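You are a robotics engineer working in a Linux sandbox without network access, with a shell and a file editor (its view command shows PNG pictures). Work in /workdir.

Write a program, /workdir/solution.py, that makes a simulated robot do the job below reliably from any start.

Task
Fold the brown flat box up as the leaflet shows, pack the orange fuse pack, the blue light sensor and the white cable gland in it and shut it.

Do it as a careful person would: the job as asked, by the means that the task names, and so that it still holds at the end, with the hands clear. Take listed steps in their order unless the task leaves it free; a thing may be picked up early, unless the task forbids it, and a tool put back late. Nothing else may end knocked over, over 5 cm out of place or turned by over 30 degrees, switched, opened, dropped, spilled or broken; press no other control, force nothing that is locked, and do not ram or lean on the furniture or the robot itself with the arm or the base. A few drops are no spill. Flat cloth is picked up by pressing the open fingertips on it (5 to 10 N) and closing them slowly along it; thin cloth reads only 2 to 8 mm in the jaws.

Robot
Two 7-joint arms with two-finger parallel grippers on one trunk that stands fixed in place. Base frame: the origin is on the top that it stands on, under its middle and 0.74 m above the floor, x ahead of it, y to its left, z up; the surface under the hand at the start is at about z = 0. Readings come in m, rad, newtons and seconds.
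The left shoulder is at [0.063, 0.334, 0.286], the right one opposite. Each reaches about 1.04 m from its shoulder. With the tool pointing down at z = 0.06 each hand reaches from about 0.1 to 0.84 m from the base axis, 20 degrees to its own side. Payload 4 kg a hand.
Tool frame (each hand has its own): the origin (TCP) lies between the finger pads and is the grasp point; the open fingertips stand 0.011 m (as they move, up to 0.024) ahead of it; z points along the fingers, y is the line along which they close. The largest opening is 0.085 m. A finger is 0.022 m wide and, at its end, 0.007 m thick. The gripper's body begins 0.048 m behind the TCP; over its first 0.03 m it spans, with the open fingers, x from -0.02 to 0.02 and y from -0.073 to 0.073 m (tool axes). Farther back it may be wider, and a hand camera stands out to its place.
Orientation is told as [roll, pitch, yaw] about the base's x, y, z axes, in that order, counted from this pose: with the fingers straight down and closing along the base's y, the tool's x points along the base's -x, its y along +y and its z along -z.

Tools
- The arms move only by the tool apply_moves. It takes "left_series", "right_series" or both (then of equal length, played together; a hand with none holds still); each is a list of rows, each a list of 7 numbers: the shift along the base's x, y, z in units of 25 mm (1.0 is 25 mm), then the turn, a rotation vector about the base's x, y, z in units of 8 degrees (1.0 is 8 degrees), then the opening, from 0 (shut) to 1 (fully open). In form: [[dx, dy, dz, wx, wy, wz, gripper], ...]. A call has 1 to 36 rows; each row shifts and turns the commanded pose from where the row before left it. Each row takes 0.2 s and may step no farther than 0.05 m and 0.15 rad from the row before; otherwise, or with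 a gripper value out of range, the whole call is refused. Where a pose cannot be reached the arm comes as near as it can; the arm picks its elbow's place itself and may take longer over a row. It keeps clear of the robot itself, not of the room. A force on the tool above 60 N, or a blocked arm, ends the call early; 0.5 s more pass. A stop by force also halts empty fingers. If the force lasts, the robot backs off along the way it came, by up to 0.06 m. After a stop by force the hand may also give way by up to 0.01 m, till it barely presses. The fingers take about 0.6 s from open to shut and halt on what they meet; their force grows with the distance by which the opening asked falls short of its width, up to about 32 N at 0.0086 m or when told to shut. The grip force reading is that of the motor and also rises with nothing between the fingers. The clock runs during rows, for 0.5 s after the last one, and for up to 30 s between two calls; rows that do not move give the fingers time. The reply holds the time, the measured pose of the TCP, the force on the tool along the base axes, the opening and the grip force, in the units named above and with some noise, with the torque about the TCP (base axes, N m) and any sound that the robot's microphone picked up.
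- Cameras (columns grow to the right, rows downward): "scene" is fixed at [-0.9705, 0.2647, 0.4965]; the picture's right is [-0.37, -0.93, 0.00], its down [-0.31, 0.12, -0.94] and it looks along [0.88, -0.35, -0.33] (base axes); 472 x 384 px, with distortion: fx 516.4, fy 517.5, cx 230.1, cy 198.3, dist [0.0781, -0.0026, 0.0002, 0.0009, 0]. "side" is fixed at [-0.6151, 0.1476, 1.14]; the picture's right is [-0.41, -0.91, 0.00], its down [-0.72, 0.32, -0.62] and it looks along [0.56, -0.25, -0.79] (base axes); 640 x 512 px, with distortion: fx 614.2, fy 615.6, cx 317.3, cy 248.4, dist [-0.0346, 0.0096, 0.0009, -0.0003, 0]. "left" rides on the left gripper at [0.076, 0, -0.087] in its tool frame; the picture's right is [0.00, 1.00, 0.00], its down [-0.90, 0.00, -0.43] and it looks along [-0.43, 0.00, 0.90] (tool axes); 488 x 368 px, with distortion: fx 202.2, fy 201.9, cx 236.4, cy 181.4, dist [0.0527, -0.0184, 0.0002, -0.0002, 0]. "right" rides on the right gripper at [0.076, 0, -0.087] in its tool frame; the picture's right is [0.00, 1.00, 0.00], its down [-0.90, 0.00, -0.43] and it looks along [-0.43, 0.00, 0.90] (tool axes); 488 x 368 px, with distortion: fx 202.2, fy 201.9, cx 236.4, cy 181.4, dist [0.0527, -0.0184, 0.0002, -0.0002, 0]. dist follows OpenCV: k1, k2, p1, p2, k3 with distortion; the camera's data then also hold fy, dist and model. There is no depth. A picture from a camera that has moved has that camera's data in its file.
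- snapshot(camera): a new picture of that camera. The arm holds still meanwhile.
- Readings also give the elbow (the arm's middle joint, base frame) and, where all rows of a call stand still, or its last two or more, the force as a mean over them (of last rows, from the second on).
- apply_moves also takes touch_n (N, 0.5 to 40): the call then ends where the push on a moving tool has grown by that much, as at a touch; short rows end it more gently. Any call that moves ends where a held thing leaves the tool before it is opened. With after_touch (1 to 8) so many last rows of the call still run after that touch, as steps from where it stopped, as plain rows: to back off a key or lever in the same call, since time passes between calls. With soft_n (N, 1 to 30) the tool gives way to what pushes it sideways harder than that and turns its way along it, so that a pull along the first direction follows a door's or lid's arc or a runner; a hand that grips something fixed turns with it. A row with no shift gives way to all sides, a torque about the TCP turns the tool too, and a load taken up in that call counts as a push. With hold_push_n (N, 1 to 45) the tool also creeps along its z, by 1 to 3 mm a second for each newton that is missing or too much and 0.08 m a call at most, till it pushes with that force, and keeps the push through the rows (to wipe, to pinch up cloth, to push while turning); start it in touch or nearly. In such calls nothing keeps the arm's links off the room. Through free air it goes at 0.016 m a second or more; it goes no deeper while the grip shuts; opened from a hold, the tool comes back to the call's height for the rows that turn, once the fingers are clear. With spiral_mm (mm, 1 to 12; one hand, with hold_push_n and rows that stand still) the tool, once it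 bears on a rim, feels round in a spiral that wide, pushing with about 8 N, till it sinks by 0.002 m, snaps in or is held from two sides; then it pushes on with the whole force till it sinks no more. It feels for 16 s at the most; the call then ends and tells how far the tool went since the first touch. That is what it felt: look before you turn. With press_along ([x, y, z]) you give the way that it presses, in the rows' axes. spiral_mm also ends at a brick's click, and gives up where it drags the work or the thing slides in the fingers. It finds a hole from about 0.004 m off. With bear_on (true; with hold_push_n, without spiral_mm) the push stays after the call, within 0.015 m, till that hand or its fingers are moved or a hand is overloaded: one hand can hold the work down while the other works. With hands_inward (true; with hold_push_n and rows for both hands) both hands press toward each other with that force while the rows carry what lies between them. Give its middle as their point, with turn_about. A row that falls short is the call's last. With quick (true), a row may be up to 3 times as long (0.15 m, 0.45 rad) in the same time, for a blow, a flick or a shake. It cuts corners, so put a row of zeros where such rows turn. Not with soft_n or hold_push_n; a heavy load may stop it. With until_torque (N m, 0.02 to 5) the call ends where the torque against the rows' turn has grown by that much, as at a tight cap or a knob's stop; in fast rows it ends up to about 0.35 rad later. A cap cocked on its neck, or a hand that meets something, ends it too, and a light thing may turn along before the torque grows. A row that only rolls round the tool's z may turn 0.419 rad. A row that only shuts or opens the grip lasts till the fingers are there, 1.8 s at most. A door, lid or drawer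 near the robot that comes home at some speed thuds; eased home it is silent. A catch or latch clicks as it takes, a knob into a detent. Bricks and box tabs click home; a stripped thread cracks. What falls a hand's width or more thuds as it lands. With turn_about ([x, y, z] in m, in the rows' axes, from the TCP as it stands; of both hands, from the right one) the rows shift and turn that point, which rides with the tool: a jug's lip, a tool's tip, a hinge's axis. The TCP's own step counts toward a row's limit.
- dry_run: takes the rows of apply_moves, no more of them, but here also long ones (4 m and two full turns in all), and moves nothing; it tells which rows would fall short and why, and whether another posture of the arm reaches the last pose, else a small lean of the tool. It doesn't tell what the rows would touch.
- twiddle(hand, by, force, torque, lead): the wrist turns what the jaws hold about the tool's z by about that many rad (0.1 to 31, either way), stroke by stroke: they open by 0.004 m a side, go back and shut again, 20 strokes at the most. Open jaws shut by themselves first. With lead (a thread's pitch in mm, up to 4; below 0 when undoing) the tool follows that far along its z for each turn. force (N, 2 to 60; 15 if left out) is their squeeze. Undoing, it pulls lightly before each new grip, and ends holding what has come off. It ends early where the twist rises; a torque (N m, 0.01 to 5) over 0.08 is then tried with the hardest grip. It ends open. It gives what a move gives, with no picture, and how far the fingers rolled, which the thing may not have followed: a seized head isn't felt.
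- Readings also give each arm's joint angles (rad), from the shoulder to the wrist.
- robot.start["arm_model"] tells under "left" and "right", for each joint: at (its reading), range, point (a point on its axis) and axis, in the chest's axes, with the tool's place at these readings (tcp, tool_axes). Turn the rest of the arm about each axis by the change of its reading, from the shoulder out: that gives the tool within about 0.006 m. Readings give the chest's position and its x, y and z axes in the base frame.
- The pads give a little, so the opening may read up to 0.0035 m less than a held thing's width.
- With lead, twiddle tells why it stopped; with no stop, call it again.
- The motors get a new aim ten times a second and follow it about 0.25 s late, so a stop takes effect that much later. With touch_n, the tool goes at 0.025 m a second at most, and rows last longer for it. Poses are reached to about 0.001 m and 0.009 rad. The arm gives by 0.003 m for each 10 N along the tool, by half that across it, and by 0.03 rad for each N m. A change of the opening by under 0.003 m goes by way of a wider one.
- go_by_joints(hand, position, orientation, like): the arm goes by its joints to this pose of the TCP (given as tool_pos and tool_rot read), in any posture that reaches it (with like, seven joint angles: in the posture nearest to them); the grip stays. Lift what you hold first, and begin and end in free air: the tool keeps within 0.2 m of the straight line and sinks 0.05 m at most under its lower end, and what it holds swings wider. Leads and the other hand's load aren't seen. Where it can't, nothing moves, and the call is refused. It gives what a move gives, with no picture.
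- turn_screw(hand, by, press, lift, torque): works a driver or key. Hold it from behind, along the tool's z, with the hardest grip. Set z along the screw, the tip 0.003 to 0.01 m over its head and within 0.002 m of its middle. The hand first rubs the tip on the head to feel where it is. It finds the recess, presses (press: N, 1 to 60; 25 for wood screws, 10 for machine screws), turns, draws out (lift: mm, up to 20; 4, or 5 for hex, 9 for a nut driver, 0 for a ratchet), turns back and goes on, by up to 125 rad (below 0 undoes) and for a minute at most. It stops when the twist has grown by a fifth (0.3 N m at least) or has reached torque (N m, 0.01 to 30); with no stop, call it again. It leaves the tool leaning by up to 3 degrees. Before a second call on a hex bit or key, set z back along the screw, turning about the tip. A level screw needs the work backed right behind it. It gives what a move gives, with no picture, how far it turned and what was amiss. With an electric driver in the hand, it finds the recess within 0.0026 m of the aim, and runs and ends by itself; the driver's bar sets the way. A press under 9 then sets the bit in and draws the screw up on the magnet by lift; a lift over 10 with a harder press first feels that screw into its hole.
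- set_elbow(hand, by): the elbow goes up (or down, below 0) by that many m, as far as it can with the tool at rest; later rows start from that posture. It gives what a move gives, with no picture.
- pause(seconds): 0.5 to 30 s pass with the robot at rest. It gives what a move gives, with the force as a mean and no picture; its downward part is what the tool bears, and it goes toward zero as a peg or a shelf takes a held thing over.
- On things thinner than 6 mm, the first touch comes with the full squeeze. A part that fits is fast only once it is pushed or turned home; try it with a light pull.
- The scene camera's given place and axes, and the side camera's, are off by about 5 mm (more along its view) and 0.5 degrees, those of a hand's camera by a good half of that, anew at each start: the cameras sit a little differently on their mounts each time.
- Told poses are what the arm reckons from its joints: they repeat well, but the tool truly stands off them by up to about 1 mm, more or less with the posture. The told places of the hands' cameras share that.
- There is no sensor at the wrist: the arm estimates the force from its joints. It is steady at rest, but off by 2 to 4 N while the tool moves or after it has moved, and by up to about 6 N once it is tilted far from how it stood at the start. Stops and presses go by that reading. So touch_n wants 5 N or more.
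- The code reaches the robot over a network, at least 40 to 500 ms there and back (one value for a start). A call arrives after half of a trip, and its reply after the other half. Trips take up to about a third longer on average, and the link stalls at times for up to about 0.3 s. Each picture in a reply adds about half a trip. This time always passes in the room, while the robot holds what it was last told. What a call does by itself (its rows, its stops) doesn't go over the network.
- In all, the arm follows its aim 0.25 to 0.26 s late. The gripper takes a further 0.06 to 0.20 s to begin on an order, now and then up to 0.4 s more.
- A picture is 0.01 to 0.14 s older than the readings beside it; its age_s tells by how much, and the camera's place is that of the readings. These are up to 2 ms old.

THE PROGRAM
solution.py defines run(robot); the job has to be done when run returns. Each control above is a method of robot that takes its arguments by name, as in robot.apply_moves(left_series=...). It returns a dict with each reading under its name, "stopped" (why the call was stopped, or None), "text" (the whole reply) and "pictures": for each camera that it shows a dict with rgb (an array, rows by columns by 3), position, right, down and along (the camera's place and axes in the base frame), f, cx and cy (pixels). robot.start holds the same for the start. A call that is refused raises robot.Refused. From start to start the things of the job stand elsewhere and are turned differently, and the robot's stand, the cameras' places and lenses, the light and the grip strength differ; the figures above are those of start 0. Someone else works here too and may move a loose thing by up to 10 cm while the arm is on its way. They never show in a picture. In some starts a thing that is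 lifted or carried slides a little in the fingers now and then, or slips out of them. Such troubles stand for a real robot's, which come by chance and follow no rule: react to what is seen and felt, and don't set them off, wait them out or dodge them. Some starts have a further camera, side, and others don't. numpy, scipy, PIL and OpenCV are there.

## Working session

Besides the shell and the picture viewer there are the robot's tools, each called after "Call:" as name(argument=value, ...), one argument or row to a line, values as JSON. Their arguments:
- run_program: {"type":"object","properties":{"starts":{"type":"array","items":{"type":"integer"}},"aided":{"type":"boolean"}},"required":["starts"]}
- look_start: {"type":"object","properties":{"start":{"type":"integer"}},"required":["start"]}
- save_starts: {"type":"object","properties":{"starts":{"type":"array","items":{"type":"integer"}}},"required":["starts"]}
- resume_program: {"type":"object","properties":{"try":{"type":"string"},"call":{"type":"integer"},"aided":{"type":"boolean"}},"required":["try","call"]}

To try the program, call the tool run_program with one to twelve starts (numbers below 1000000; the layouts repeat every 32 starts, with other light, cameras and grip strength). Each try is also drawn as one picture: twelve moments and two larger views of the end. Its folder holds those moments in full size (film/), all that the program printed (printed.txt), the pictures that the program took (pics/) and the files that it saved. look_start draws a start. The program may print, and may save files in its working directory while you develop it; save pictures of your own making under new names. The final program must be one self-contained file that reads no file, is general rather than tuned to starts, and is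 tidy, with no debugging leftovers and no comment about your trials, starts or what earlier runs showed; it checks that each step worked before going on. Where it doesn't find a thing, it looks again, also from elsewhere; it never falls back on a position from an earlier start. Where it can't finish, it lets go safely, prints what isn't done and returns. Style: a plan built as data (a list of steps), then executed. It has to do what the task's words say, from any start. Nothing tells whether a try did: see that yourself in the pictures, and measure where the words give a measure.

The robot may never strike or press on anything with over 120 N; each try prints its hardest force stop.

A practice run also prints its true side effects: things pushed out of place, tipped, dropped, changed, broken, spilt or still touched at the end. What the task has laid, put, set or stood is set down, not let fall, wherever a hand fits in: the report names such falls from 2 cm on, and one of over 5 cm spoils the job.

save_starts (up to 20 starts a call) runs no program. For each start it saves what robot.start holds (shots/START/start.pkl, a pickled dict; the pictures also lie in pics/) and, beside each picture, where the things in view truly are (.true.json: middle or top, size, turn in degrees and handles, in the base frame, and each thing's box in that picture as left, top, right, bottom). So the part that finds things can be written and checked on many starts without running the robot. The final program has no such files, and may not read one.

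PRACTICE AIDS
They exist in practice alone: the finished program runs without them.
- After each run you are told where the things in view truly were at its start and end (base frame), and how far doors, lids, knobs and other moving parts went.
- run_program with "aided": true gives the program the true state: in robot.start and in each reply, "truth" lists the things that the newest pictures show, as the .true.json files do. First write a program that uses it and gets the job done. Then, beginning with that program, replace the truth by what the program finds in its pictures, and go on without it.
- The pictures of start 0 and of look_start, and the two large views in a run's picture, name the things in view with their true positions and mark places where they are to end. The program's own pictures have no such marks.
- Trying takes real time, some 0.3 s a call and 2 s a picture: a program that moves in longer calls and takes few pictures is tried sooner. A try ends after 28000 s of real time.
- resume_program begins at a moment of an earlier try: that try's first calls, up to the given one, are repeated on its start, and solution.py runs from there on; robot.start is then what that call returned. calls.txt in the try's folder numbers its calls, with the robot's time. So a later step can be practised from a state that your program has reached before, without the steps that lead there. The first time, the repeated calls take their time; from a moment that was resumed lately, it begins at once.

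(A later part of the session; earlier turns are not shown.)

```bash
cd /workdir && cat src/7_steps.py
```

```text
# ---------------------------------------------------------------- ways of holding the hand

HOVER = 115
GRIP_HEIGHT = 4.5
SWAYS = (0, -12, 12, -25, 25)


def standing(*states):
    """Points of the card that is off the bench in any of these states."""
    points = np.vstack([card_points(angles) for angles in states])
    return points[points[:, 2] > 8]


def planar(root, out, camera, sway):
    """Poses in the upright plane along a level direction: how far out, how high, the outward tilt, the opening.

    With the camera in that plane, the point meant is on the fingertips' inward edge; else it is their middle.
    """
    upright, edge = turn(out, sway) @ facing(camera), -11 * (camera @ out) * X
    rise = abs(sin(sway)) * (7 if edge.any() else 11)

    def pose(r, z, tilt=0, opening=0):
        return tip_at(root + out * r + Z * (z + rise), lean(out, tilt) @ upright, opening, edge)

    return pose


def in_plane(root, out, cameras, sways=SWAYS, offsets=(0,)):
    return [Style(planar(root + offset * np.cross(Z, out), out, camera, sway), abs(sway) / 150 + abs(offset) / 300)
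            for camera in cameras for sway in sways for offset in offsets]


def span(inner, outer):
    """Plane coordinates that put the two open fingertips at two points of the plane."""
    (r0, z0), (r1, z1) = inner, outer
    return (r0 + r1) / 2, (z0 + z1) / 2, np.degrees(np.arctan2(z0 - z1, r1 - r0)), np.hypot(r1 - r0, z1 - z0)


def outer_tip(r, z, tilt, opening):
    """Plane coordinates that put the outer one of the open fingertips at a point."""
    return r - opening / 2 * cos(tilt), z + opening / 2 * sin(tilt), tilt, opening


def pressing(spot, spread, tilts):
    """Styles that set the shut fingertips on the card near a spot, the hand leaning any way."""
    def style(azimuth, tilt, roll):
        away = spin(azimuth) @ X
        axes = lean(away, tilt) @ facing(spin(azimuth + roll) @ X)
        point = spot + spread * away + Z * (CARD + np.abs(axes[2, :2]) @ (11, 7))
        return Style(lambda z, shift=ORIGIN: tip_at(point + Z * z + shift, axes), tilt / 250 + 0.03 * bool(roll))

    return [style(*option) for option in grid(np.arange(0, 360, 30), tilts, (0, 90, 180, 270))
            if option[1] or not option[2]]


@cache
def holding(y, spread_x, spread_y, *states):
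    """The role of holding the box down near a point of its middle line."""
    return Role(pressing(y * Y, np.array([spread_x, spread_y, 0]), (15, 27, 38)), [(HOVER,), (50,), (0,)],
                standing(*[dict(state) for state in states]), touching=0)


def hold_down(holder, newtons):
    holder.go((70,), speed=20)
    holder.feel((14,))
    holder.tare()
    holder.go((-2,), speed=5)
    holder.press(newtons)


def let_go(holder):
    holder.go((4,), speed=8)
    holder.go(holder.hover, speed=25)


# ---------------------------------------------------------------- moving the things

def lifting(part, ends, card):
    """The role of taking a part from one place to another; a height of None is just clear of the card."""
    width = part.size[1]

    def style(side, tilt, half_turn, bow):
        axes = lean(X, tilt) @ facing(side * X)
        twist = wrap(ends[1][2] - ends[0][2] + half_turn)

        def place(share):
            across = unit(np.cross(Z, ends[1] - ends[0]))
            return (between(ends[0], ends[1] + Z * (half_turn - twist), share) + share * twist * Z
                    + bow * sin(180 * share) * across)

        def pose(share, z, opening):
            if z is None:
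                near = [place(s)[:2] for s in np.clip(share + np.linspace(-1, 1, 7) / 6, 0, 1)]
                z = 18 + card[cdist(card[:, :2], near).min(1) < 62, 2].max(initial=16)
            return tip_at(Z * (z + 11 * abs(sin(tilt))), axes, width)._replace(opening=opening).at(place(share))

        return Style(pose, abs(tilt) / 100 + abs(bow) / 800 + abs(twist) / 1200)

    keys = [(0, HOVER, width + 24), (0, GRIP_HEIGHT, width + 24), *[(share, None, 0) for share in np.linspace(0, 1, 7)],
            (1, GRIP_HEIGHT + CARD, width + 14), (1, HOVER, width + 14)]
    options = grid((1, -1), (0, -15, 15, -30, 30), (0, 180), (0, -130, 130))
    return Role([style(*option) for option in options], keys, card[card[:, 2] > 8])


def holds(hand):
    return hand.arms.pose(hand.hand).opening > 10


def hold_fast(hand, path, speed):
    """Moves a hand that has to have something in its fingers before and after."""
    if holds(hand):
        hand.go(*path, speed=speed)
    if not holds(hand):
        raise Trouble("the fingers are empty")


def set_down(hand, share, level):
    """Sets what a lifting hand holds down on a level at one end of its way, and draws the hand clear."""
    low = GRIP_HEIGHT + level + 0.5
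    hold_fast(hand, [(share, None, 0), (share, low + 14, 0)], 10)
    hold_fast(hand, [(share, low, 0)], 4)
    hand.arms.carrying, opening = False, hand.arms.pose(hand.hand).opening + 14
    hand.go((share, low, opening))
    hand.go((share, 30, opening), speed=8)
    hand.go((share, HOVER, opening), speed=20)


def handles(job):
    """The walls that stand to be gripped, each with its outward direction and its distance from the middle."""
    walls = {"left side": (-X, 96.5), "right side": (X, 96.5), "front wall": (-Y, 78)}
    return {name: wall for name, wall in walls.items() if job.angles.get(name, 0) > 70}


def sliding(job, target):
    """The role that slides the box to a place: by a wall that stands, or with a fingertip on the flat blank."""
    goal = np.r_[to_local(job.place, target * [1, 1, 0])[:2], wrap(target[2] - job.place[2])]
    if not handles(job):
        stroke = unit(goal * [1, 1, 0]) * min(170, norm(goal[:2]) / 0.55)
        styles = [style for y in (0, 205) for style in pressing(y * Y - stroke / 4, 0, (0, 20, 35))]
        return Role(styles, [(HOVER,), (0,), (0, stroke / 2), (0, stroke), (HOVER, stroke)])

    def carried(style, slant):
        def pose(z, opening, share):
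            grip = style.pose(z * sin(slant), z * cos(slant), slant)
            return grip._replace(opening=opening).at(between(ORIGIN, goal, share))

        return Style(pose, style.cost)

    styles = [carried(style, 90 - job.angles[name]) for name, (out, r) in handles(job).items()
              for style in in_plane(out * r, out, (np.cross(Z, out), np.cross(out, Z)))]
    return Role(styles, [(HOVER, 36, 0), (22, 36, 0), (22, 0, 1 / 3), (22, 0, 2 / 3), (22, 30, 1), (HOVER, 30, 1)])


def drag_blank(job, target):
    """The flat blank follows a pressed fingertip about half the way, so it takes several strokes."""
    for _ in range(10):
        if norm((target - job.place)[:2]) < 15:
            return
        target = np.r_[target[:2], job.place[2]]
        role = sliding(job, target)
        finger, = job.begin([role], between(job.place, target, np.linspace(0, 1, 6)[:, None]))
        stroke = spin(job.place[2]) @ role.keys[-1][1]
        hold_down(finger, 10)
        job.arms.move({finger.hand: [job.arms.aim[finger.hand].shifted(stroke)]}, 9)
        finger.go((20, role.keys[-1][1]), role.keys[-1], speed=20)
        job.place = job.place + 0.55 * stroke
        if not job.glance([finger.hand]):
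            job.find_box()


def carry_box(job, target):
    start = job.place
    hand, = job.begin([sliding(job, target)], between(start, target, np.linspace(0, 1, 7)[:, None]))
    hand.go((70, 36, 0), speed=20)
    hand.feel((22, 36, 0))
    hand.go((22, 0, 0))
    hand.go(*[(22, 0, share) for share in np.linspace(0, 1, 9)[1:]], speed=14)
    hand.go((22, 30, 1))
    hand.go((HOVER, 30, 1), speed=15)
    job.place = job.place + target - start
    if not job.glance([hand.hand]):
        job.find_box()


# ---------------------------------------------------------------- folding

SIDES_UP = {"left side": 87, "right side": 87}
EARS_IN = {**SIDES_UP, **{f"{side} {end} ear": 84 for side in SIDES for end in ENDS}}
TRAY = {name: 90 for name in [*EARS_IN, "front wall", "wall top", "inner wall"]}
WINGS_UP = {**TRAY, "left wing": 96, "right wing": 96}
LID_READY = {**WINGS_UP, "flap": 60, "back wall": 37}


def frozen(angles):
    return tuple(angles.items())


def bear_on_edges(fingers, edges, newtons):
    """Sets fingertips on the bench outside edges of the card and pushes in with a force; gives how deep each aims."""
    start = max(edges) + 8
    together(fingers, [[(start, 70)]] * len(fingers), 20)
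    together(fingers, [[(start, 6)]] * len(fingers), **FEELING)
    for finger in fingers:
        finger.tare()
    outward = [finger.way((0, 0), (1, 0)) for finger in fingers]
    depths = np.full(len(fingers), 0.45 * newtons)
    together(fingers, [[(start, -2), (r, -2)] for r in edges - depths], 5)
    for _ in range(4):
        force = np.mean([finger.force() @ out for finger, out in zip(fingers, outward)])
        if force > 0.9 * newtons or depths.max() >= MOST_GIVE:
            break
        gives = np.array([max(3, finger.give() @ out) for finger, out in zip(fingers, outward)])
        depths = np.minimum(depths + gives * (newtons / max(force, 0.4 * newtons) - 1), MOST_GIVE)
        together(fingers, [[(r, -2)] for r in edges - depths], 4)
    return depths


def on_arc(width, depth, angle, newtons):
    """Where a fingertip aims that lifts a panel's edge to an angle and keeps pushing along the panel."""
    slant = max(0, angle - 10)
    return width * cos(angle) - depth * cos(slant), width * sin(angle) - 2 - 0.42 * newtons * sin(slant)


def prise_up(fingers, flat, width, newtons):
    """Starts flat panels folding by pushing on their edges and lifting, then gets the fingers under them.

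    A finger whose panel is up already only braces the box at that panel's foot.
    """
    if any(flat):
        depths = bear_on_edges(fingers, np.where(flat, width, CARD / 2), newtons)
        together(fingers, [[on_arc(width, depth, angle, newtons) if lies else (CARD / 2 - depth * (1 - angle / 40), -2)
                            for angle in range(5, 41, 5)] for lies, depth in zip(flat, depths)], 3)
        fingers[0].arms.pause(2)
        together(fingers, [[(width - 8, 27), (width + 9, 30)]] * len(fingers), 8)
    together(fingers, [[(width + 9, 30), (width + 9, 1), (width - 7, 1)]] * len(fingers), 8)


def crease(finger, width, angle, seconds):
    """Pushes a started panel upright and on to an angle, and holds it there for the crease to set."""
    rising = [(width * cos(a) - 7, 1 + width * (sin(a) - sin(15)) - max(0, a - 45) / 5.5) for a in (25, 35, 45, 60, 75, 90)]
    beyond = [((19 + a / 10) * cos(a), CARD / 2 + (19 + a / 10) * sin(a)) for a in (*range(120, angle - 5, 21), angle)]
    finger.go(*rising, *beyond, speed=6)
    finger.arms.pause(seconds)
    finger.go(*beyond[-2::-1], (-3, 31), (14, 30), speed=10)


@cache
def edge_roles(hinge, y, width, state):
    keys = [(width + 8, HOVER), (width + 8, -2), (-3, 2), (-30, 15), (20, HOVER)]
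    return tuple(Role(in_plane(np.array([sx * hinge, y, 0]), sx * X, (X, -X)), keys, standing(dict(state)))
                 for sx in SIDES.values())


def fold_pair(job, roles, panel, width, newtons, angle):
    """Folds two opposite panels up; the hands push against each other, so the blank stays where it is."""
    fingers = job.begin(roles)
    prise_up(fingers, [f"{side} {panel}" not in job.angles for side in SIDES], width, newtons)
    first, second = fingers
    crease(first, width, angle, 5)
    first.go((14, 2), (-3, 2), speed=10)
    crease(second, width, angle, 5)
    together(fingers, [[(25, 30), (25, HOVER)]] * 2, 20)


@cache
def ear_roles(side, end):
    """One hand holds the floor down; the other's fingertip circles the ear's hinge, then nudges the side upright."""
    sx, sy = SIDES[side], ENDS[end]

    def circling(axes, radius, climb, cost):
        def pose(angle, z=0, off_side=None):
            if off_side is not None:
                return tip_at((sx * (98 + np.abs(axes[0, :2]) @ (11, 7) + off_side), sy * 64, z), axes)
            r, height = radius - 6 * climb * np.clip(angle / 90, 0, 1), 14 + 22 * climb * np.clip(angle / 55, 0, 1)
            return tip_at((sx * (97 - r * sin(angle)), sy * (78 + r * cos(angle)), max(z, height)), axes)

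        return Style(pose, cost)

    styles = [circling(lean(sx * X, 6) @ lean(sy * Y, tilt) @ facing(camera), 42, 0, abs(tilt - 20) / 150)
              for tilt in (5, 14, 24, 34) for camera in (X, -X)]
    styles += [circling(lean(sx * X, 18) @ lean(-sy * Y, 27) @ facing(camera), 52, 1, 0.25) for camera in (Y, -Y)]
    others = [name for name in PANELS if name != f"{side} {end} ear"]
    card = np.vstack([card_points(state, others) for state in (SIDES_UP, EARS_IN)])
    return (holding(0, 35, 30, frozen(SIDES_UP), frozen(EARS_IN)),
            Role(styles, [(-50, HOVER), (-50,), (40,), (130,), (0, 36, 0), (0, HOVER, 15)], card[card[:, 2] > 8]))


def fold_ear(job, roles):
    holder, finger = job.begin(roles)
    hold_down(holder, 16)
    finger.go((-50, 70), speed=20)
    finger.feel((-50,))
    finger.go(*[(angle,) for angle in (-20, 0, 25, 45, 70, 90, 105, 120, 130)], speed=8)
    job.arms.pause(5)
    finger.go((100,), (70,), (35, 36), (0, 36), (-50, 36), (0, 36, 18), speed=18)
    finger.go((0, 36, -4), (0, 36, -4), (0, 36, -4), speed=6)
    finger.go((0, 36, 15), (0, HOVER, 15), speed=20)
    let_go(holder)


def inner_face(wall, bend, r):
    """In the front plane, the point r along the inner wall's outside; it is bent so far against the front wall."""
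    angles = wall + np.array([0, min(90, bend * (0.6 - max(0, bend - 120) / 600)), bend])
    lengths = np.array([51, 6.8, r])
    return 81.6 + lengths @ cos(angles) + 1.5 * sin(angles[2]), 1.5 + lengths @ sin(angles) - 1.5 * cos(angles[2])


LIFT = [(101 * cos(a) - 51, 101 * sin(a) - 6.5) for a in (12, 20, 30, 45, 60, 75, 90, 104)]
CURL = [(r - 132.6, z) for r, z in ((112, 88), (112, 70), (76, 71), (64, 64), (61, 54), (61, 46))]
FLATTEN = [(r - 132.6, z) for r, z in ((58, 64), (41, 64), (41, 46))]
RAISE = [outer_tip(81.6 + 44 * cos(a) + 1.5 * sin(a), 1.5 + 44 * sin(a) - 1.5 * cos(a), 35, OPEN)
         for a in (40, 55, 70, 80, 86)]
CATCH = [outer_tip(85, 46, 45, OPEN), outer_tip(82, 47, 45, 46)]
ROLL = [span(inner_face(90, bend, r), (81, z)) for bend, r, z in
        ((80, 39, 42), (95, 40, 38), (110, 41, 32), (125, 42, 24), (140, 42, 16))]


@cache
def front_roles(across):
    """One hand holds the floor down while the other works on the front wall, its fingers across or along it."""
    if across:
        keys = [outer_tip(128, HOVER, 35, OPEN), outer_tip(128, 24, 35, OPEN), *CATCH, ROLL[1],
                (78, 7, 0, 30), (78, HOVER, 0, 30)]
        worker = Role(in_plane(ORIGIN, -Y, (X, -X), (0, -10, 10, -20, 20)), keys)
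    else:
        keys = [(64, HOVER), (64, -2), LIFT[3], LIFT[-1], FLATTEN[-1], (0, HOVER)]
        worker = Role(in_plane(-132.6 * Y, -Y, (Y, -Y)), keys, standing(EARS_IN))
    return holding(25, 25, 15, frozen(EARS_IN)), worker


def curl_front(job, roles):
    """Raises the front wall, then creases the wall top by pushing so near it that the inner wall stays straight."""
    holder, finger = job.begin(roles)
    hold_down(holder, 30)
    prise_up([finger], [not {"front wall", "wall top"} & set(job.angles)], 55.9, 19)
    finger.go(*LIFT, speed=5)
    job.arms.pause(2)
    finger.go(*CURL, speed=4)
    job.arms.pause(2)
    finger.go(*FLATTEN, speed=5)
    finger.press(16)
    job.arms.pause(5)
    finger.go(FLATTEN[1], (-50, 100), (0, HOVER), speed=10)
    let_go(holder)


def lock_front(job, roles):
    """The outer finger raises the front wall, the inner one rolls the inner wall down; a press sets the tabs."""
    holder, hand = job.begin(roles)
    hold_down(holder, 27)
    hand.feel(outer_tip(128, 24, 35, OPEN))
    hand.go(*RAISE, CATCH[0])
    hand.tare()
    for coordinates in (CATCH[1], *ROLL):
        hand.go(coordinates)
        if norm(hand.force()) > 42 or job.arms.pose(hand.hand).opening > coordinates[3] + 9:
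            raise Trouble("the inner wall jams")
    for r, opening in ((81, 36), (81, 28), (81, 20), (81, 12), (79, 0), (81.5, 6.5)):
        hand.go(outer_tip(r, 7, 0, opening))
    hand.go(outer_tip(81.5, -4, 0, 6.5), speed=3)
    job.arms.pause(1)
    hand.go((78, 7, 0, 28))
    hand.go((78, 72, 0, 28), speed=15)
    hand.go((78, 72))
    hand.tare()
    hand.go((78, 50), speed=5)
    hand.press(32)
    job.arms.pause(1)
    hand.go((78, 60), (78, HOVER), speed=15)
    let_go(holder)


@cache
def flap_roles():
    keys = [(52, HOVER), (52, -2), (-16, 28), (30, HOVER)]
    return (holding(200, 15, 15, frozen(WINGS_UP)),
            Role(in_plane(285.2 * Y, Y, (Y, -Y), offsets=(0, -30, 30)), keys, standing(WINGS_UP)))


def fold_flap(job, roles):
    """The flap is left well short of square: its spring is what keeps the lid shut."""
    holder, finger = job.begin(roles)
    hold_down(holder, 32)
    prise_up([finger], ["flap" not in job.angles], 43.8, 19)
    crease(finger, 43.8, 122, 4)
    finger.go((30, HOVER), speed=20)
    let_go(holder)


@cache
def back_wall_roles():
    """A grip on the front wall that tips the tray over the back wall's crease, drawing it forward as it goes."""
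    hinge = np.array([0, 81.6, CARD / 2])

    def tipping(style, draw):
        def pose(z, opening, angle=0, lift=0):
            grip, R = style.pose(0, z), turn(X, -angle)
            return Pose(hinge + R @ (grip.point - hinge) - Y * draw * min(1, angle / 40) + Z * lift, R @ grip.axes, opening)

        return Style(pose, style.cost)

    styles = [tipping(style, draw) for style in in_plane(-78 * Y, -Y, (X, -X), SWAYS + (-35, 35)) for draw in (0, 75, 150)]
    return Role(styles, [(HOVER, 28), (14, 28), (14, 0, 20), (14, 0, 40), (14, 0, 66), (14, 0, 92)]),


def fold_back_wall(job, roles):
    hand, = job.begin(roles)
    hand.go((70, 28), speed=20)
    hand.feel((14, 28))
    hand.go((14, 0))
    angles = (5, 10, 15, 20, 30, 40, 50, 60, 70, 80, 92)
    hand.go(*[(14, 0, angle, -2) for angle in angles], speed=18)
    job.arms.pause(5)
    hand.go(*[(14, 0, angle, 1) for angle in angles[-2::-1]], (14, 0), speed=22)
    hand.go((14, 28))
    hand.go((HOVER, 28), speed=15)


# ---------------------------------------------------------------- packing and shutting

def packing_roles(job, name):
    """What packing asks of the box's place: a hand that can pick the part up has to reach the part's slot."""
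    slot = np.array(PARTS[name].slot, float)
    role = lifting(PARTS[name], [slot, slot], card_points(LID_READY))
    pick = lifting(PARTS[name], [job.parts[name]] * 2, np.zeros((0, 3)))
    role.hands = [hand for hand in HANDS if job.room.rough_ease(pick, hand, ORIGIN[None]).max() > 0.1]
    return role,


def pack(job, _, name):
    """Sets a part down in its slot, and looks whether it lies in the box."""
    slot = np.array(PARTS[name].slot, float)
    hand = job.shift_part(name, lambda: to_world(job.place, slot[None] * [1, 1, 0])[0] + Z * (job.place[2] + slot[2]), True)
    if not job.note_parts([job.view(hand)], [name], 40):
        job.find_again(name)


def on_lid(angle, r):
    """In the back plane, the point r along the lid's outside when it stands so far open."""
    return 81.6 - r * cos(angle) + 1.5 * sin(angle), 52.5 + r * sin(angle) + 1.5 * cos(angle)


SWING = [(81.6 + r * cos(a), r * sin(a) - 3, 25) for a, r in ((40, 192), (48, 190), (60, 185), (75, 180), (90, 175),
                                                              (100, 172), (108, 168), (116, 163), (124, 157), (132, 151))]


@cache
def shutting_roles():
    rear = [(290, 215, 25), (290, 100, 25), SWING[2], SWING[-1], span(on_lid(30, 62), (84, 38)),
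            span(on_lid(-6, 62), (84, 28)), span(on_lid(40, 62), (110, 70))]
    front = [(125, HOVER, 30, OPEN), (84, 38, 30, OPEN), (125, 110, 40, OPEN), (58, 75, 40, OPEN)]
    return (Role(in_plane(ORIGIN, Y, (X, -X)), rear), Role(in_plane(ORIGIN, -Y, (-Y,), (0, -8, 8)), front))


def shut_lid(job, roles):
    """The rear hand swings the lid over and presses it home; the front one stops the box, then tucks the flap in."""
    rear, front = job.begin(roles)
    front.feel((100, 38, 30, OPEN))
    front.go((84, 38, 30, OPEN))
    rear.go((290, 100, 25), (255, 105, 25), *SWING, speed=12)
    near, far = np.array(on_lid(30, 62)), np.array(on_lid(30, 110))
    rear.go(span(far, far + (4, -3)), span(far, far + (57, -40)), span(near, near + (62, -42)), span(near, (84, 38)), speed=8)
    front.go((125, 50, 40, OPEN), (125, 110, 40, OPEN), speed=20)
    rear.go(span(on_lid(22, 62), (84, 36)), speed=8)
    front.go(*[(r, z, 40, OPEN) for r, z in ((88, 100), (76, 90), (68, 80), (58, 75))], speed=8)
    together([rear, front], [[span(on_lid(angle, 62), (84, z)) for angle, z in ((16, 34), (10, 32), (4, 30))],
                             [(r, z, 40, OPEN) for r, z in ((59, 74), (66, 70), (72, 67))]], 4)
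    front.go((100, 80, 40, OPEN), speed=8)
    rear.go(span(on_lid(-6, 62), (84, 28)), speed=6)
    job.arms.pause(3)
    rear.go(span(on_lid(3, 62), (88, 32)), span(on_lid(40, 62), (110, 70)), span((30, 170), (100, 140)), speed=10)
    front.go((140, HOVER + 20, 40, OPEN), speed=20)
```

Call:
run_program(
  starts=[1,7,22,2,3,21,31,16,10,8],
  aided=true,
)

```text
start 1: the program ran to its end; ended at 991 s after 465 calls; force stops 0; side effects: none; picture: runs/057_start1/film.png
truly, at the start (base frame, m): brown flat box middle [0.217, -0.406, 0.002], turned 42.0 degrees; orange fuse pack middle [0.401, -0.614, 0.009], turned 144.0 degrees; brown flat box inside top [0.216, -0.404, 0.003], turned 42.0 degrees; blue light sensor middle [0.43, -0.51, 0.009], turned -157.0 degrees; white cable gland middle [0.586, -0.514, 0.01], turned -26.0 degrees; leaflet middle [0.585, -0.146, 0.133], turned -40.0 degrees; brown flat box right front ear middle [0.38, -0.404, 0.002], turned to -0.0 degrees (shut 90.0, open 0.0); brown flat box inner wall middle [0.327, -0.528, 0.002], turned to -0.0 degrees (shut 90.0, open 0.0); brown flat box wall top middle [0.308, -0.507, 0.002], turned to -0.0 degrees (shut 90.0, open 0.0); brown flat box front wall middle [0.289, -0.486, 0.002], turned to -0.0 degrees (shut 90.0, open 0.0); brown flat box right lid wing middle [0.159, -0.173, 0.002], turned to 0.0 degrees (shut 90.0, open 0.0); brown flat box right back ear middle [0.237, -0.245, 0.002], turned to 0.0 degrees (shut 90.0, open 0.0); brown flat box right side middle [0.308, -0.324, 0.002], turned to 0.0 degrees (shut 90.0, open 0.0); brown flat box left front ear middle [0.198, -0.567, 0.002], turned to -0.0 degrees (shut 90.0, open 0.0); brown flat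 box left side middle [0.126, -0.487, 0.002], turned to -0.0 degrees (shut 90.0, open 0.0); brown flat box back wall middle [0.146, -0.326, 0.002], turned to -0.0 degrees (shut 90.0, open 0.0)
truly, at the end (base frame, m): brown flat box middle [0.458, -0.535, 0.002], turned -99.0 degrees; orange fuse pack middle [0.407, -0.552, 0.012], turned 171.0 degrees; brown flat box inside top [0.46, -0.535, 0.003], turned -99.0 degrees; blue light sensor middle [0.771, -0.518, 0.009], turned -119.0 degrees; brown flat box lid flap middle [0.74, -0.578, 0.057], turned to 66.1 degrees (shut 90.0, open 0.0); brown flat box left lid wing middle [0.675, -0.477, 0.039], turned to 95.7 degrees (shut 90.0, open 0.0); brown flat box lid middle [0.663, -0.566, 0.019], turned to 13.4 degrees (shut 90.0, open 0.0); brown flat box right lid wing middle [0.648, -0.655, 0.039], turned to 96.3 degrees (shut 90.0, open 0.0); brown flat box back wall middle [0.564, -0.551, 0.002], turned to -0.4 degrees (shut 90.0, open 0.0); brown flat box left back ear middle [0.547, -0.478, 0.029], turned to 87.7 degrees (shut 90.0, open 0.0); brown flat box right back ear middle [0.527, -0.617, 0.03], turned to 84.6 degrees (shut 90.0, open 0.0); brown flat box left side middle [0.473, -0.437, 0.027], turned to 85.9 degrees (shut 90.0, open 0.0); brown flat box right side middle [0.443, -0.632, 0.027], turned to 84.7 degrees (shut 90.0, open 0.0); brown flat box left front ear middle [0.389, -0.454, 0.029], turned to 85.1 degrees (shut 90.0, open 0.0); brown flat box inner wall middle [0.364, -0.52, 0.053], turned to 72.8 degrees (shut 90.0, open 0.0); brown flat box right front ear middle [0.368, -0.591, 0.03], turned to 86.2 degrees (shut 90.0, open 0.0)
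truly, parts that move: brown flat box right front ear turns from 90 (shut) to 0 (open) degrees: -0 at the start, -21.3 to 149.5 on the way, 86.2 at the end; brown flat box inner wall turns from 90 (shut) to 0 (open) degrees: -0 at the start, -0 to 122.9 on the way, 72.8 at the end; brown flat box wall top turns from 90 (shut) to 0 (open) degrees: -0 at the start, -0 to 97.7 on the way, 41.9 at the end; brown flat box front wall turns from 90 (shut) to 0 (open) degrees: -0 at the start, -0.1 to 91.1 on the way, 44.3 at the end; brown flat box right lid wing turns from 90 (shut) to 0 (open) degrees: 0 at the start, 0 to 166.1 on the way, 96.3 at the end; brown flat box right back ear turns from 90 (shut) to 0 (open) degrees: 0 at the start, -21.6 to 148.2 on the way, 84.6 at the end; brown flat box right side turns from 90 (shut) to 0 (open) degrees: 0 at the start, 0 to 145.8 on the way, 84.7 at the end; brown flat box left front ear turns from 90 (shut) to 0 (open) degrees: -0 at the start, -29.3 to 147.1 on the way, 85.1 at the end
crease the front wall: the hand finds nothing firm to press on
roll the inner wall in and lock its tabs: the inner wall jams
roll the inner wall in and lock its tabs: not yet as it should be
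roll the inner wall in and lock its tabs: the inner wall jams
roll the inner wall in and lock its tabs: not yet as it should be
fold the back wall up: not yet as it should be
fold the back wall up: not yet as it should be
fold the back wall up: the box cannot be made out
pack the blue light sensor: stopped in row 14 (right hand): the force on the tool changed by as much as was asked; the commanded pose now lies on the row's line, as far along as the tool got
pack the blue light sensor: not yet as it should be
pack the blue light sensor: stopped in row 14 (right hand): the force on the tool changed by as much as was asked; the commanded pose now lies on the row's line, as far along as the tool got
pack the blue light sensor: not yet as it should be
pack the blue light sensor: stopped in row 14 (right hand): the force on the tool changed by as much as was asked; the commanded pose now lies on the row's line, as far along as the tool got
pack the blue light sensor: not yet as it should be
pack the blue light sensor: stopped in row 14 (right hand): the force on the tool changed by as much as was asked; the commanded pose now lies on the row's line, as far along as the tool got
pack the blue light sensor: not yet as it should be
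pack the blue light sensor: stopped in row 14 (right hand): the force on the tool changed by as much as was asked; the commanded pose now lies on the row's line, as far along as the tool got
pack the blue light sensor: not yet as it should be
GAVE UP at pack the blue light sensor

start 7: the program ran to its end; ended at 1137 s after 457 calls; force stops 0; side effects: none; picture: runs/057_start7/film.png
truly, at the start (base frame, m): brown flat box middle [0.243, -0.381, 0.002], turned 59.0 degrees; orange fuse pack middle [0.653, -0.532, 0.009], turned -178.0 degrees; brown flat box inside top [0.241, -0.38, 0.003], turned 59.0 degrees; blue light sensor middle [0.516, -0.757, 0.009], turned -86.0 degrees; white cable gland middle [0.565, -0.518, 0.01], turned -37.0 degrees; leaflet middle [0.442, -0.132, 0.133], turned -50.0 degrees; brown flat box inner wall middle [0.384, -0.466, 0.002], turned to -0.0 degrees (shut 90.0, open 0.0); brown flat box left front ear middle [0.272, -0.541, 0.002], turned to -0.0 degrees (shut 90.0, open 0.0); brown flat box wall top middle [0.359, -0.451, 0.002], turned to -0.0 degrees (shut 90.0, open 0.0); brown flat box front wall middle [0.335, -0.437, 0.002], turned to -0.0 degrees (shut 90.0, open 0.0); brown flat box left side middle [0.18, -0.486, 0.002], turned to 0.0 degrees (shut 90.0, open 0.0); brown flat box right front ear middle [0.398, -0.332, 0.002], turned to -0.0 degrees (shut 90.0, open 0.0); brown flat box right side middle [0.306, -0.277, 0.002], turned to 0.0 degrees (shut 90.0, open 0.0)
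truly, at the end (base frame, m): brown flat box middle [0.357, -0.39, 0.002], turned 33.0 degrees; orange fuse pack middle [0.323, -0.415, 0.012], turned -148.0 degrees; brown flat box inside top [0.357, -0.388, 0.003], turned 33.0 degrees; blue light sensor middle [0.392, -0.374, 0.012], turned -147.0 degrees; white cable gland middle [0.337, -0.359, 0.013], turned 121.0 degrees; brown flat box wall top middle [0.4, -0.456, 0.053], turned to 81.8 degrees (shut 90.0, open 0.0); brown flat box front wall middle [0.401, -0.459, 0.027], turned to 89.5 degrees (shut 90.0, open 0.0); brown flat box inner wall middle [0.398, -0.453, 0.028], turned to 97.3 degrees (shut 90.0, open 0.0); brown flat box lid middle [0.354, -0.384, 0.05], turned to 94.2 degrees (shut 90.0, open 0.0); brown flat box lid flap middle [0.395, -0.449, 0.026], turned to 85.5 degrees (shut 90.0, open 0.0); brown flat box back wall middle [0.313, -0.32, 0.027], turned to 87.7 degrees (shut 90.0, open 0.0); brown flat box left front ear middle [0.343, -0.492, 0.027], turned to 89.6 degrees (shut 90.0, open 0.0); brown flat box right front ear middle [0.456, -0.42, 0.027], turned to 89.6 degrees (shut 90.0, open 0.0); brown flat box left back ear middle [0.258, -0.36, 0.027], turned to 89.5 degrees (shut 90.0, open 0.0); brown flat box right back ear middle [0.373, -0.287, 0.027], turned to 89.5 degrees (shut 90.0, open 0.0); brown flat box left lid wing middle [0.279, -0.435, 0.03], turned to 94.9 degrees (shut 90.0, open 0.0)
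truly, parts that move: brown flat box inner wall turns from 90 (shut) to 0 (open) degrees: -0 at the start, -0 to 108.5 on the way, 97.3 at the end; brown flat box left front ear turns from 90 (shut) to 0 (open) degrees: -0 at the start, -47.4 to 148.8 on the way, 89.6 at the end; brown flat box wall top turns from 90 (shut) to 0 (open) degrees: -0 at the start, -0 to 97.5 on the way, 81.8 at the end; brown flat box front wall turns from 90 (shut) to 0 (open) degrees: -0 at the start, -0.1 to 90.6 on the way, 89.5 at the end; brown flat box left side turns from 90 (shut) to 0 (open) degrees: 0 at the start, 0 to 153.8 on the way, 89.7 at the end; brown flat box right front ear turns from 90 (shut) to 0 (open) degrees: -0 at the start, -27.9 to 151.9 on the way, 89.6 at the end; brown flat box right side turns from 90 (shut) to 0 (open) degrees: 0 at the start, 0 to 148.4 on the way, 88.9 at the end; brown flat box right back ear turns from 90 (shut) to 0 (open) degrees: 0 at the start, -28.2 to 146.4 on the way, 89.5 at the end
crease the front wall: the hand finds nothing firm to press on
fold the back wall up: not yet as it should be
fold the back wall up: not yet as it should be

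start 22: the program ran to its end; ended at 1796 s after 802 calls; force stops 0; side effects: none; picture: runs/057_start22/film.png
truly, at the start (base frame, m): brown flat box middle [0.212, -0.179, 0.002], turned -179.0 degrees; orange fuse pack middle [0.196, 0.08, 0.009], turned -15.0 degrees; brown flat box inside top [0.212, -0.181, 0.003], turned -179.0 degrees; blue light sensor middle [0.245, 0.247, 0.009], turned -128.0 degrees; white cable gland middle [0.145, 0.188, 0.01], turned 135.0 degrees; brown flat box left side middle [0.334, -0.178, 0.002], turned to 0.0 degrees (shut 90.0, open 0.0); brown flat box left back ear middle [0.335, -0.284, 0.002], turned to 0.0 degrees (shut 90.0, open 0.0); brown flat box left front ear middle [0.333, -0.07, 0.002], turned to -0.0 degrees (shut 90.0, open 0.0); brown flat box left lid wing middle [0.326, -0.39, 0.002], turned to 0.0 degrees (shut 90.0, open 0.0); brown flat box front wall middle [0.211, -0.072, 0.002], turned to -0.0 degrees (shut 90.0, open 0.0); brown flat box back wall middle [0.213, -0.286, 0.002], turned to -0.0 degrees (shut 90.0, open 0.0); brown flat box wall top middle [0.21, -0.043, 0.002], turned to -0.0 degrees (shut 90.0, open 0.0); brown flat box inner wall middle [0.21, -0.015, 0.002], turned to -0.0 degrees (shut 90.0, open 0.0); brown flat box lid middle [0.215, -0.388, 0.002], turned to 0.0 degrees (shut 90.0, open 0.0); brown flat box right side middle [0.09, -0.181, 0.002], turned to 0.0 degrees (shut 90.0, open 0.0)
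truly, at the end (base frame, m): brown flat box middle [0.226, -0.535, 0.002], turned -180.0 degrees; orange fuse pack middle [0.27, -0.532, 0.012], turned 0.0 degrees; brown flat box inside top [0.226, -0.536, 0.003], turned -180.0 degrees; blue light sensor middle [0.192, -0.53, 0.012], turned 0.0 degrees; white cable gland middle [0.228, -0.576, 0.013], turned -92.0 degrees; brown flat box wall top middle [0.226, -0.456, 0.053], turned to 88.1 degrees (shut 90.0, open 0.0); brown flat box front wall middle [0.226, -0.453, 0.027], turned to 89.4 degrees (shut 90.0, open 0.0); brown flat box inner wall middle [0.226, -0.46, 0.028], turned to 91.1 degrees (shut 90.0, open 0.0); brown flat box lid middle [0.226, -0.542, 0.049], turned to 94.8 degrees (shut 90.0, open 0.0); brown flat box lid flap middle [0.226, -0.464, 0.025], turned to 85.0 degrees (shut 90.0, open 0.0); brown flat box back wall middle [0.226, -0.617, 0.027], turned to 87.7 degrees (shut 90.0, open 0.0); brown flat box right front ear middle [0.159, -0.456, 0.027], turned to 89.6 degrees (shut 90.0, open 0.0); brown flat box left front ear middle [0.294, -0.456, 0.027], turned to 89.6 degrees (shut 90.0, open 0.0); brown flat box right back ear middle [0.158, -0.613, 0.027], turned to 89.6 degrees (shut 90.0, open 0.0); brown flat box left back ear middle [0.294, -0.613, 0.027], turned to 89.6 degrees (shut 90.0, open 0.0); brown flat box right lid wing middle [0.137, -0.539, 0.03], turned to 97.1 degrees (shut 90.0, open 0.0)
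truly, parts that move: brown flat box left side turns from 90 (shut) to 0 (open) degrees: 0 at the start, 0 to 150.1 on the way, 89.2 at the end; brown flat box left back ear turns from 90 (shut) to 0 (open) degrees: 0 at the start, -34.1 to 155.7 on the way, 89.6 at the end; brown flat box left front ear turns from 90 (shut) to 0 (open) degrees: -0 at the start, -33.7 to 148.2 on the way, 89.6 at the end; brown flat box left lid wing turns from 90 (shut) to 0 (open) degrees: 0 at the start, 0 to 164.6 on the way, 96.2 at the end; brown flat box front wall turns from 90 (shut) to 0 (open) degrees: -0 at the start, -0 to 90.6 on the way, 89.4 at the end; brown flat box back wall turns from 90 (shut) to 0 (open) degrees: -0 at the start, -0.1 to 90.5 on the way, 87.7 at the end; brown flat box wall top turns from 90 (shut) to 0 (open) degrees: -0 at the start, -0 to 98.6 on the way, 88.1 at the end; brown flat box inner wall turns from 90 (shut) to 0 (open) degrees: -0 at the start, -0 to 109.1 on the way, 91.1 at the end
turn the right back ear in: the white cable gland does not stay where it was seen
turn the right back ear in: not yet as it should be
turn the right back ear in: the white cable gland does not stay where it was seen
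turn the right back ear in: not yet as it should be
turn the right back ear in: the white cable gland does not stay where it was seen
turn the right back ear in: not yet as it should be
turn the right back ear in: the white cable gland does not stay where it was seen
turn the right back ear in: not yet as it should be
crease the front wall: the hand finds nothing firm to press on
crease the front wall: not yet as it should be

start 2: the program ran to its end; ended at 772 s after 374 calls; force stops 0; side effects: none; picture: runs/057_start2/film.png
truly, at the start (base frame, m): brown flat box middle [0.296, -0.373, 0.002], turned 41.0 degrees; orange fuse pack middle [0.433, -0.719, 0.009], turned 135.0 degrees; brown flat box inside top [0.295, -0.372, 0.003], turned 41.0 degrees; blue light sensor middle [0.636, -0.531, 0.009], turned -9.0 degrees; white cable gland middle [0.514, -0.445, 0.01], turned 10.0 degrees; leaflet middle [0.411, -0.049, 0.133], turned -38.0 degrees; brown flat box inner wall middle [0.403, -0.498, 0.002], turned to -0.0 degrees (shut 90.0, open 0.0); brown flat box right lid wing middle [0.243, -0.139, 0.002], turned to 0.0 degrees (shut 90.0, open 0.0); brown flat box wall top middle [0.385, -0.477, 0.002], turned to -0.0 degrees (shut 90.0, open 0.0); brown flat box right back ear middle [0.319, -0.213, 0.002], turned to 0.0 degrees (shut 90.0, open 0.0); brown flat box front wall middle [0.366, -0.455, 0.002], turned to -0.0 degrees (shut 90.0, open 0.0); brown flat box right front ear middle [0.459, -0.376, 0.002], turned to -0.0 degrees (shut 90.0, open 0.0); brown flat box left front ear middle [0.273, -0.534, 0.002], turned to -0.0 degrees (shut 90.0, open 0.0); brown flat box right side middle [0.389, -0.294, 0.002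], turned to 0.0 degrees (shut 90.0, open 0.0); brown flat box lid middle [0.16, -0.214, 0.002], turned to 0.0 degrees (shut 90.0, open 0.0); brown flat box back wall middle [0.226, -0.292, 0.002], turned to -0.0 degrees (shut 90.0, open 0.0)
truly, at the end (base frame, m): brown flat box middle [0.384, -0.519, 0.002], turned 10.0 degrees; orange fuse pack middle [0.433, -0.719, 0.009], turned 135.0 degrees; brown flat box inside top [0.384, -0.517, 0.003], turned 10.0 degrees; blue light sensor middle [0.636, -0.531, 0.009], turned -9.0 degrees; white cable gland middle [0.727, -0.29, 0.01], turned 9.0 degrees; brown flat box left back ear middle [0.301, -0.454, 0.029], turned to 88.9 degrees (shut 90.0, open 0.0); brown flat box right back ear middle [0.439, -0.419, 0.029], turned to 70.3 degrees (shut 90.0, open 0.0); brown flat box back wall middle [0.365, -0.413, 0.002], turned to -0.0 degrees (shut 90.0, open 0.0); brown flat box left side middle [0.287, -0.536, 0.027], turned to 85.9 degrees (shut 90.0, open 0.0); brown flat box inner wall middle [0.4, -0.607, 0.06], turned to 55.6 degrees (shut 90.0, open 0.0); brown flat box right side middle [0.481, -0.501, 0.027], turned to 84.8 degrees (shut 90.0, open 0.0); brown flat box left front ear middle [0.33, -0.61, 0.029], turned to 85.2 degrees (shut 90.0, open 0.0); brown flat box right front ear middle [0.467, -0.585, 0.03], turned to 86.7 degrees (shut 90.0, open 0.0); brown flat box wall top middle [0.404, -0.629, 0.045], turned to 45.7 degrees (shut 90.0, open 0.0); brown flat box front wall middle [0.401, -0.614, 0.022], turned to 52.2 degrees (shut 90.0, open 0.0); brown flat box lid middle [0.347, -0.313, 0.002], turned to 0.0 degrees (shut 90.0, open 0.0)
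truly, parts that move: brown flat box inner wall turns from 90 (shut) to 0 (open) degrees: -0 at the start, -0 to 97.5 on the way, 55.6 at the end; brown flat box right lid wing turns from 90 (shut) to 0 (open) degrees: 0 at the start, 0 to 0.1 on the way, 0.1 at the end; brown flat box wall top turns from 90 (shut) to 0 (open) degrees: -0 at the start, -0 to 98.3 on the way, 45.7 at the end; brown flat box right back ear turns from 90 (shut) to 0 (open) degrees: 0 at the start, -24.3 to 148 on the way, 70.3 at the end; brown flat box front wall turns from 90 (shut) to 0 (open) degrees: -0 at the start, -0.1 to 90.7 on the way, 52.2 at the end; brown flat box right front ear turns from 90 (shut) to 0 (open) degrees: -0 at the start, -24 to 149.8 on the way, 86.7 at the end; brown flat box left front ear turns from 90 (shut) to 0 (open) degrees: -0 at the start, -34.2 to 146.6 on the way, 85.2 at the end; brown flat box right side turns from 90 (shut) to 0 (open) degrees: 0 at the start, 0 to 146.8 on the way, 84.8 at the end
crease the front wall: the hand finds nothing firm to press on
roll the inner wall in and lock its tabs: the inner wall jams
roll the inner wall in and lock its tabs: not yet as it should be
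roll the inner wall in and lock its tabs: not yet as it should be
roll the inner wall in and lock its tabs: stopped in row 7 (right hand): the force on the tool changed by as much as was asked; the commanded pose now lies on the row's line, as far along as the tool got
roll the inner wall in and lock its tabs: not yet as it should be
roll the inner wall in and lock its tabs: not yet as it should be
roll the inner wall in and lock its tabs: the inner wall jams
roll the inner wall in and lock its tabs: not yet as it should be
GAVE UP at roll the inner wall in and lock its tabs

start 3: the program ran to its end; ended at 860 s after 379 calls; force stops 0; side effects: none; picture: runs/057_start3/film.png
truly, at the start (base frame, m): brown flat box middle [0.32, -0.283, 0.002], turned 70.0 degrees; orange fuse pack middle [0.241, -0.525, 0.009], turned -79.0 degrees; brown flat box inside top [0.318, -0.283, 0.003], turned 70.0 degrees; blue light sensor middle [0.439, -0.61, 0.009], turned -159.0 degrees; white cable gland middle [0.485, -0.511, 0.01], turned -52.0 degrees; leaflet middle [0.451, -0.013, 0.133], turned -32.0 degrees; brown flat box right side middle [0.361, -0.168, 0.002], turned to 0.0 degrees (shut 90.0, open 0.0); brown flat box right back ear middle [0.261, -0.132, 0.002], turned to 0.0 degrees (shut 90.0, open 0.0); brown flat box right front ear middle [0.462, -0.205, 0.002], turned to -0.0 degrees (shut 90.0, open 0.0); brown flat box left front ear middle [0.38, -0.434, 0.002], turned to -0.0 degrees (shut 90.0, open 0.0); brown flat box right lid wing middle [0.158, -0.106, 0.002], turned to 0.0 degrees (shut 90.0, open 0.0); brown flat box back wall middle [0.219, -0.247, 0.002], turned to -0.0 degrees (shut 90.0, open 0.0); brown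 flat box left side middle [0.278, -0.398, 0.002], turned to 0.0 degrees (shut 90.0, open 0.0); brown flat box inner wall middle [0.475, -0.339, 0.002], turned to -0.0 degrees (shut 90.0, open 0.0); brown flat box front wall middle [0.421, -0.32, 0.002], turned to -0.0 degrees (shut 90.0, open 0.0); brown flat box wall top middle [0.448, -0.329, 0.002], turned to -0.0 degrees (shut 90.0, open 0.0)
truly, at the end (base frame, m): brown flat box middle [0.426, -0.318, 0.002], turned 39.0 degrees; orange fuse pack middle [0.395, -0.347, 0.012], turned -141.0 degrees; brown flat box inside top [0.425, -0.316, 0.003], turned 39.0 degrees; blue light sensor middle [0.457, -0.298, 0.012], turned -141.0 degrees; white cable gland middle [0.404, -0.289, 0.013], turned -51.0 degrees; brown flat box wall top middle [0.476, -0.379, 0.053], turned to 89.4 degrees (shut 90.0, open 0.0); brown flat box front wall middle [0.478, -0.381, 0.027], turned to 89.4 degrees (shut 90.0, open 0.0); brown flat box inner wall middle [0.473, -0.376, 0.028], turned to 89.8 degrees (shut 90.0, open 0.0); brown flat box lid middle [0.422, -0.313, 0.049], turned to 94.3 degrees (shut 90.0, open 0.0); brown flat box lid flap middle [0.471, -0.372, 0.025], turned to 85.6 degrees (shut 90.0, open 0.0); brown flat box back wall middle [0.374, -0.254, 0.027], turned to 88.2 degrees (shut 90.0, open 0.0); brown flat box left front ear middle [0.424, -0.421, 0.027], turned to 89.6 degrees (shut 90.0, open 0.0); brown flat box right front ear middle [0.528, -0.336, 0.027], turned to 89.6 degrees (shut 90.0, open 0.0); brown flat box right back ear middle [0.429, -0.214, 0.027], turned to 89.5 degrees (shut 90.0, open 0.0); brown flat box left back ear middle [0.324, -0.3, 0.027], turned to 89.5 degrees (shut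 90.0, open 0.0); brown flat box right lid wing middle [0.492, -0.258, 0.03], turned to 98.0 degrees (shut 90.0, open 0.0)
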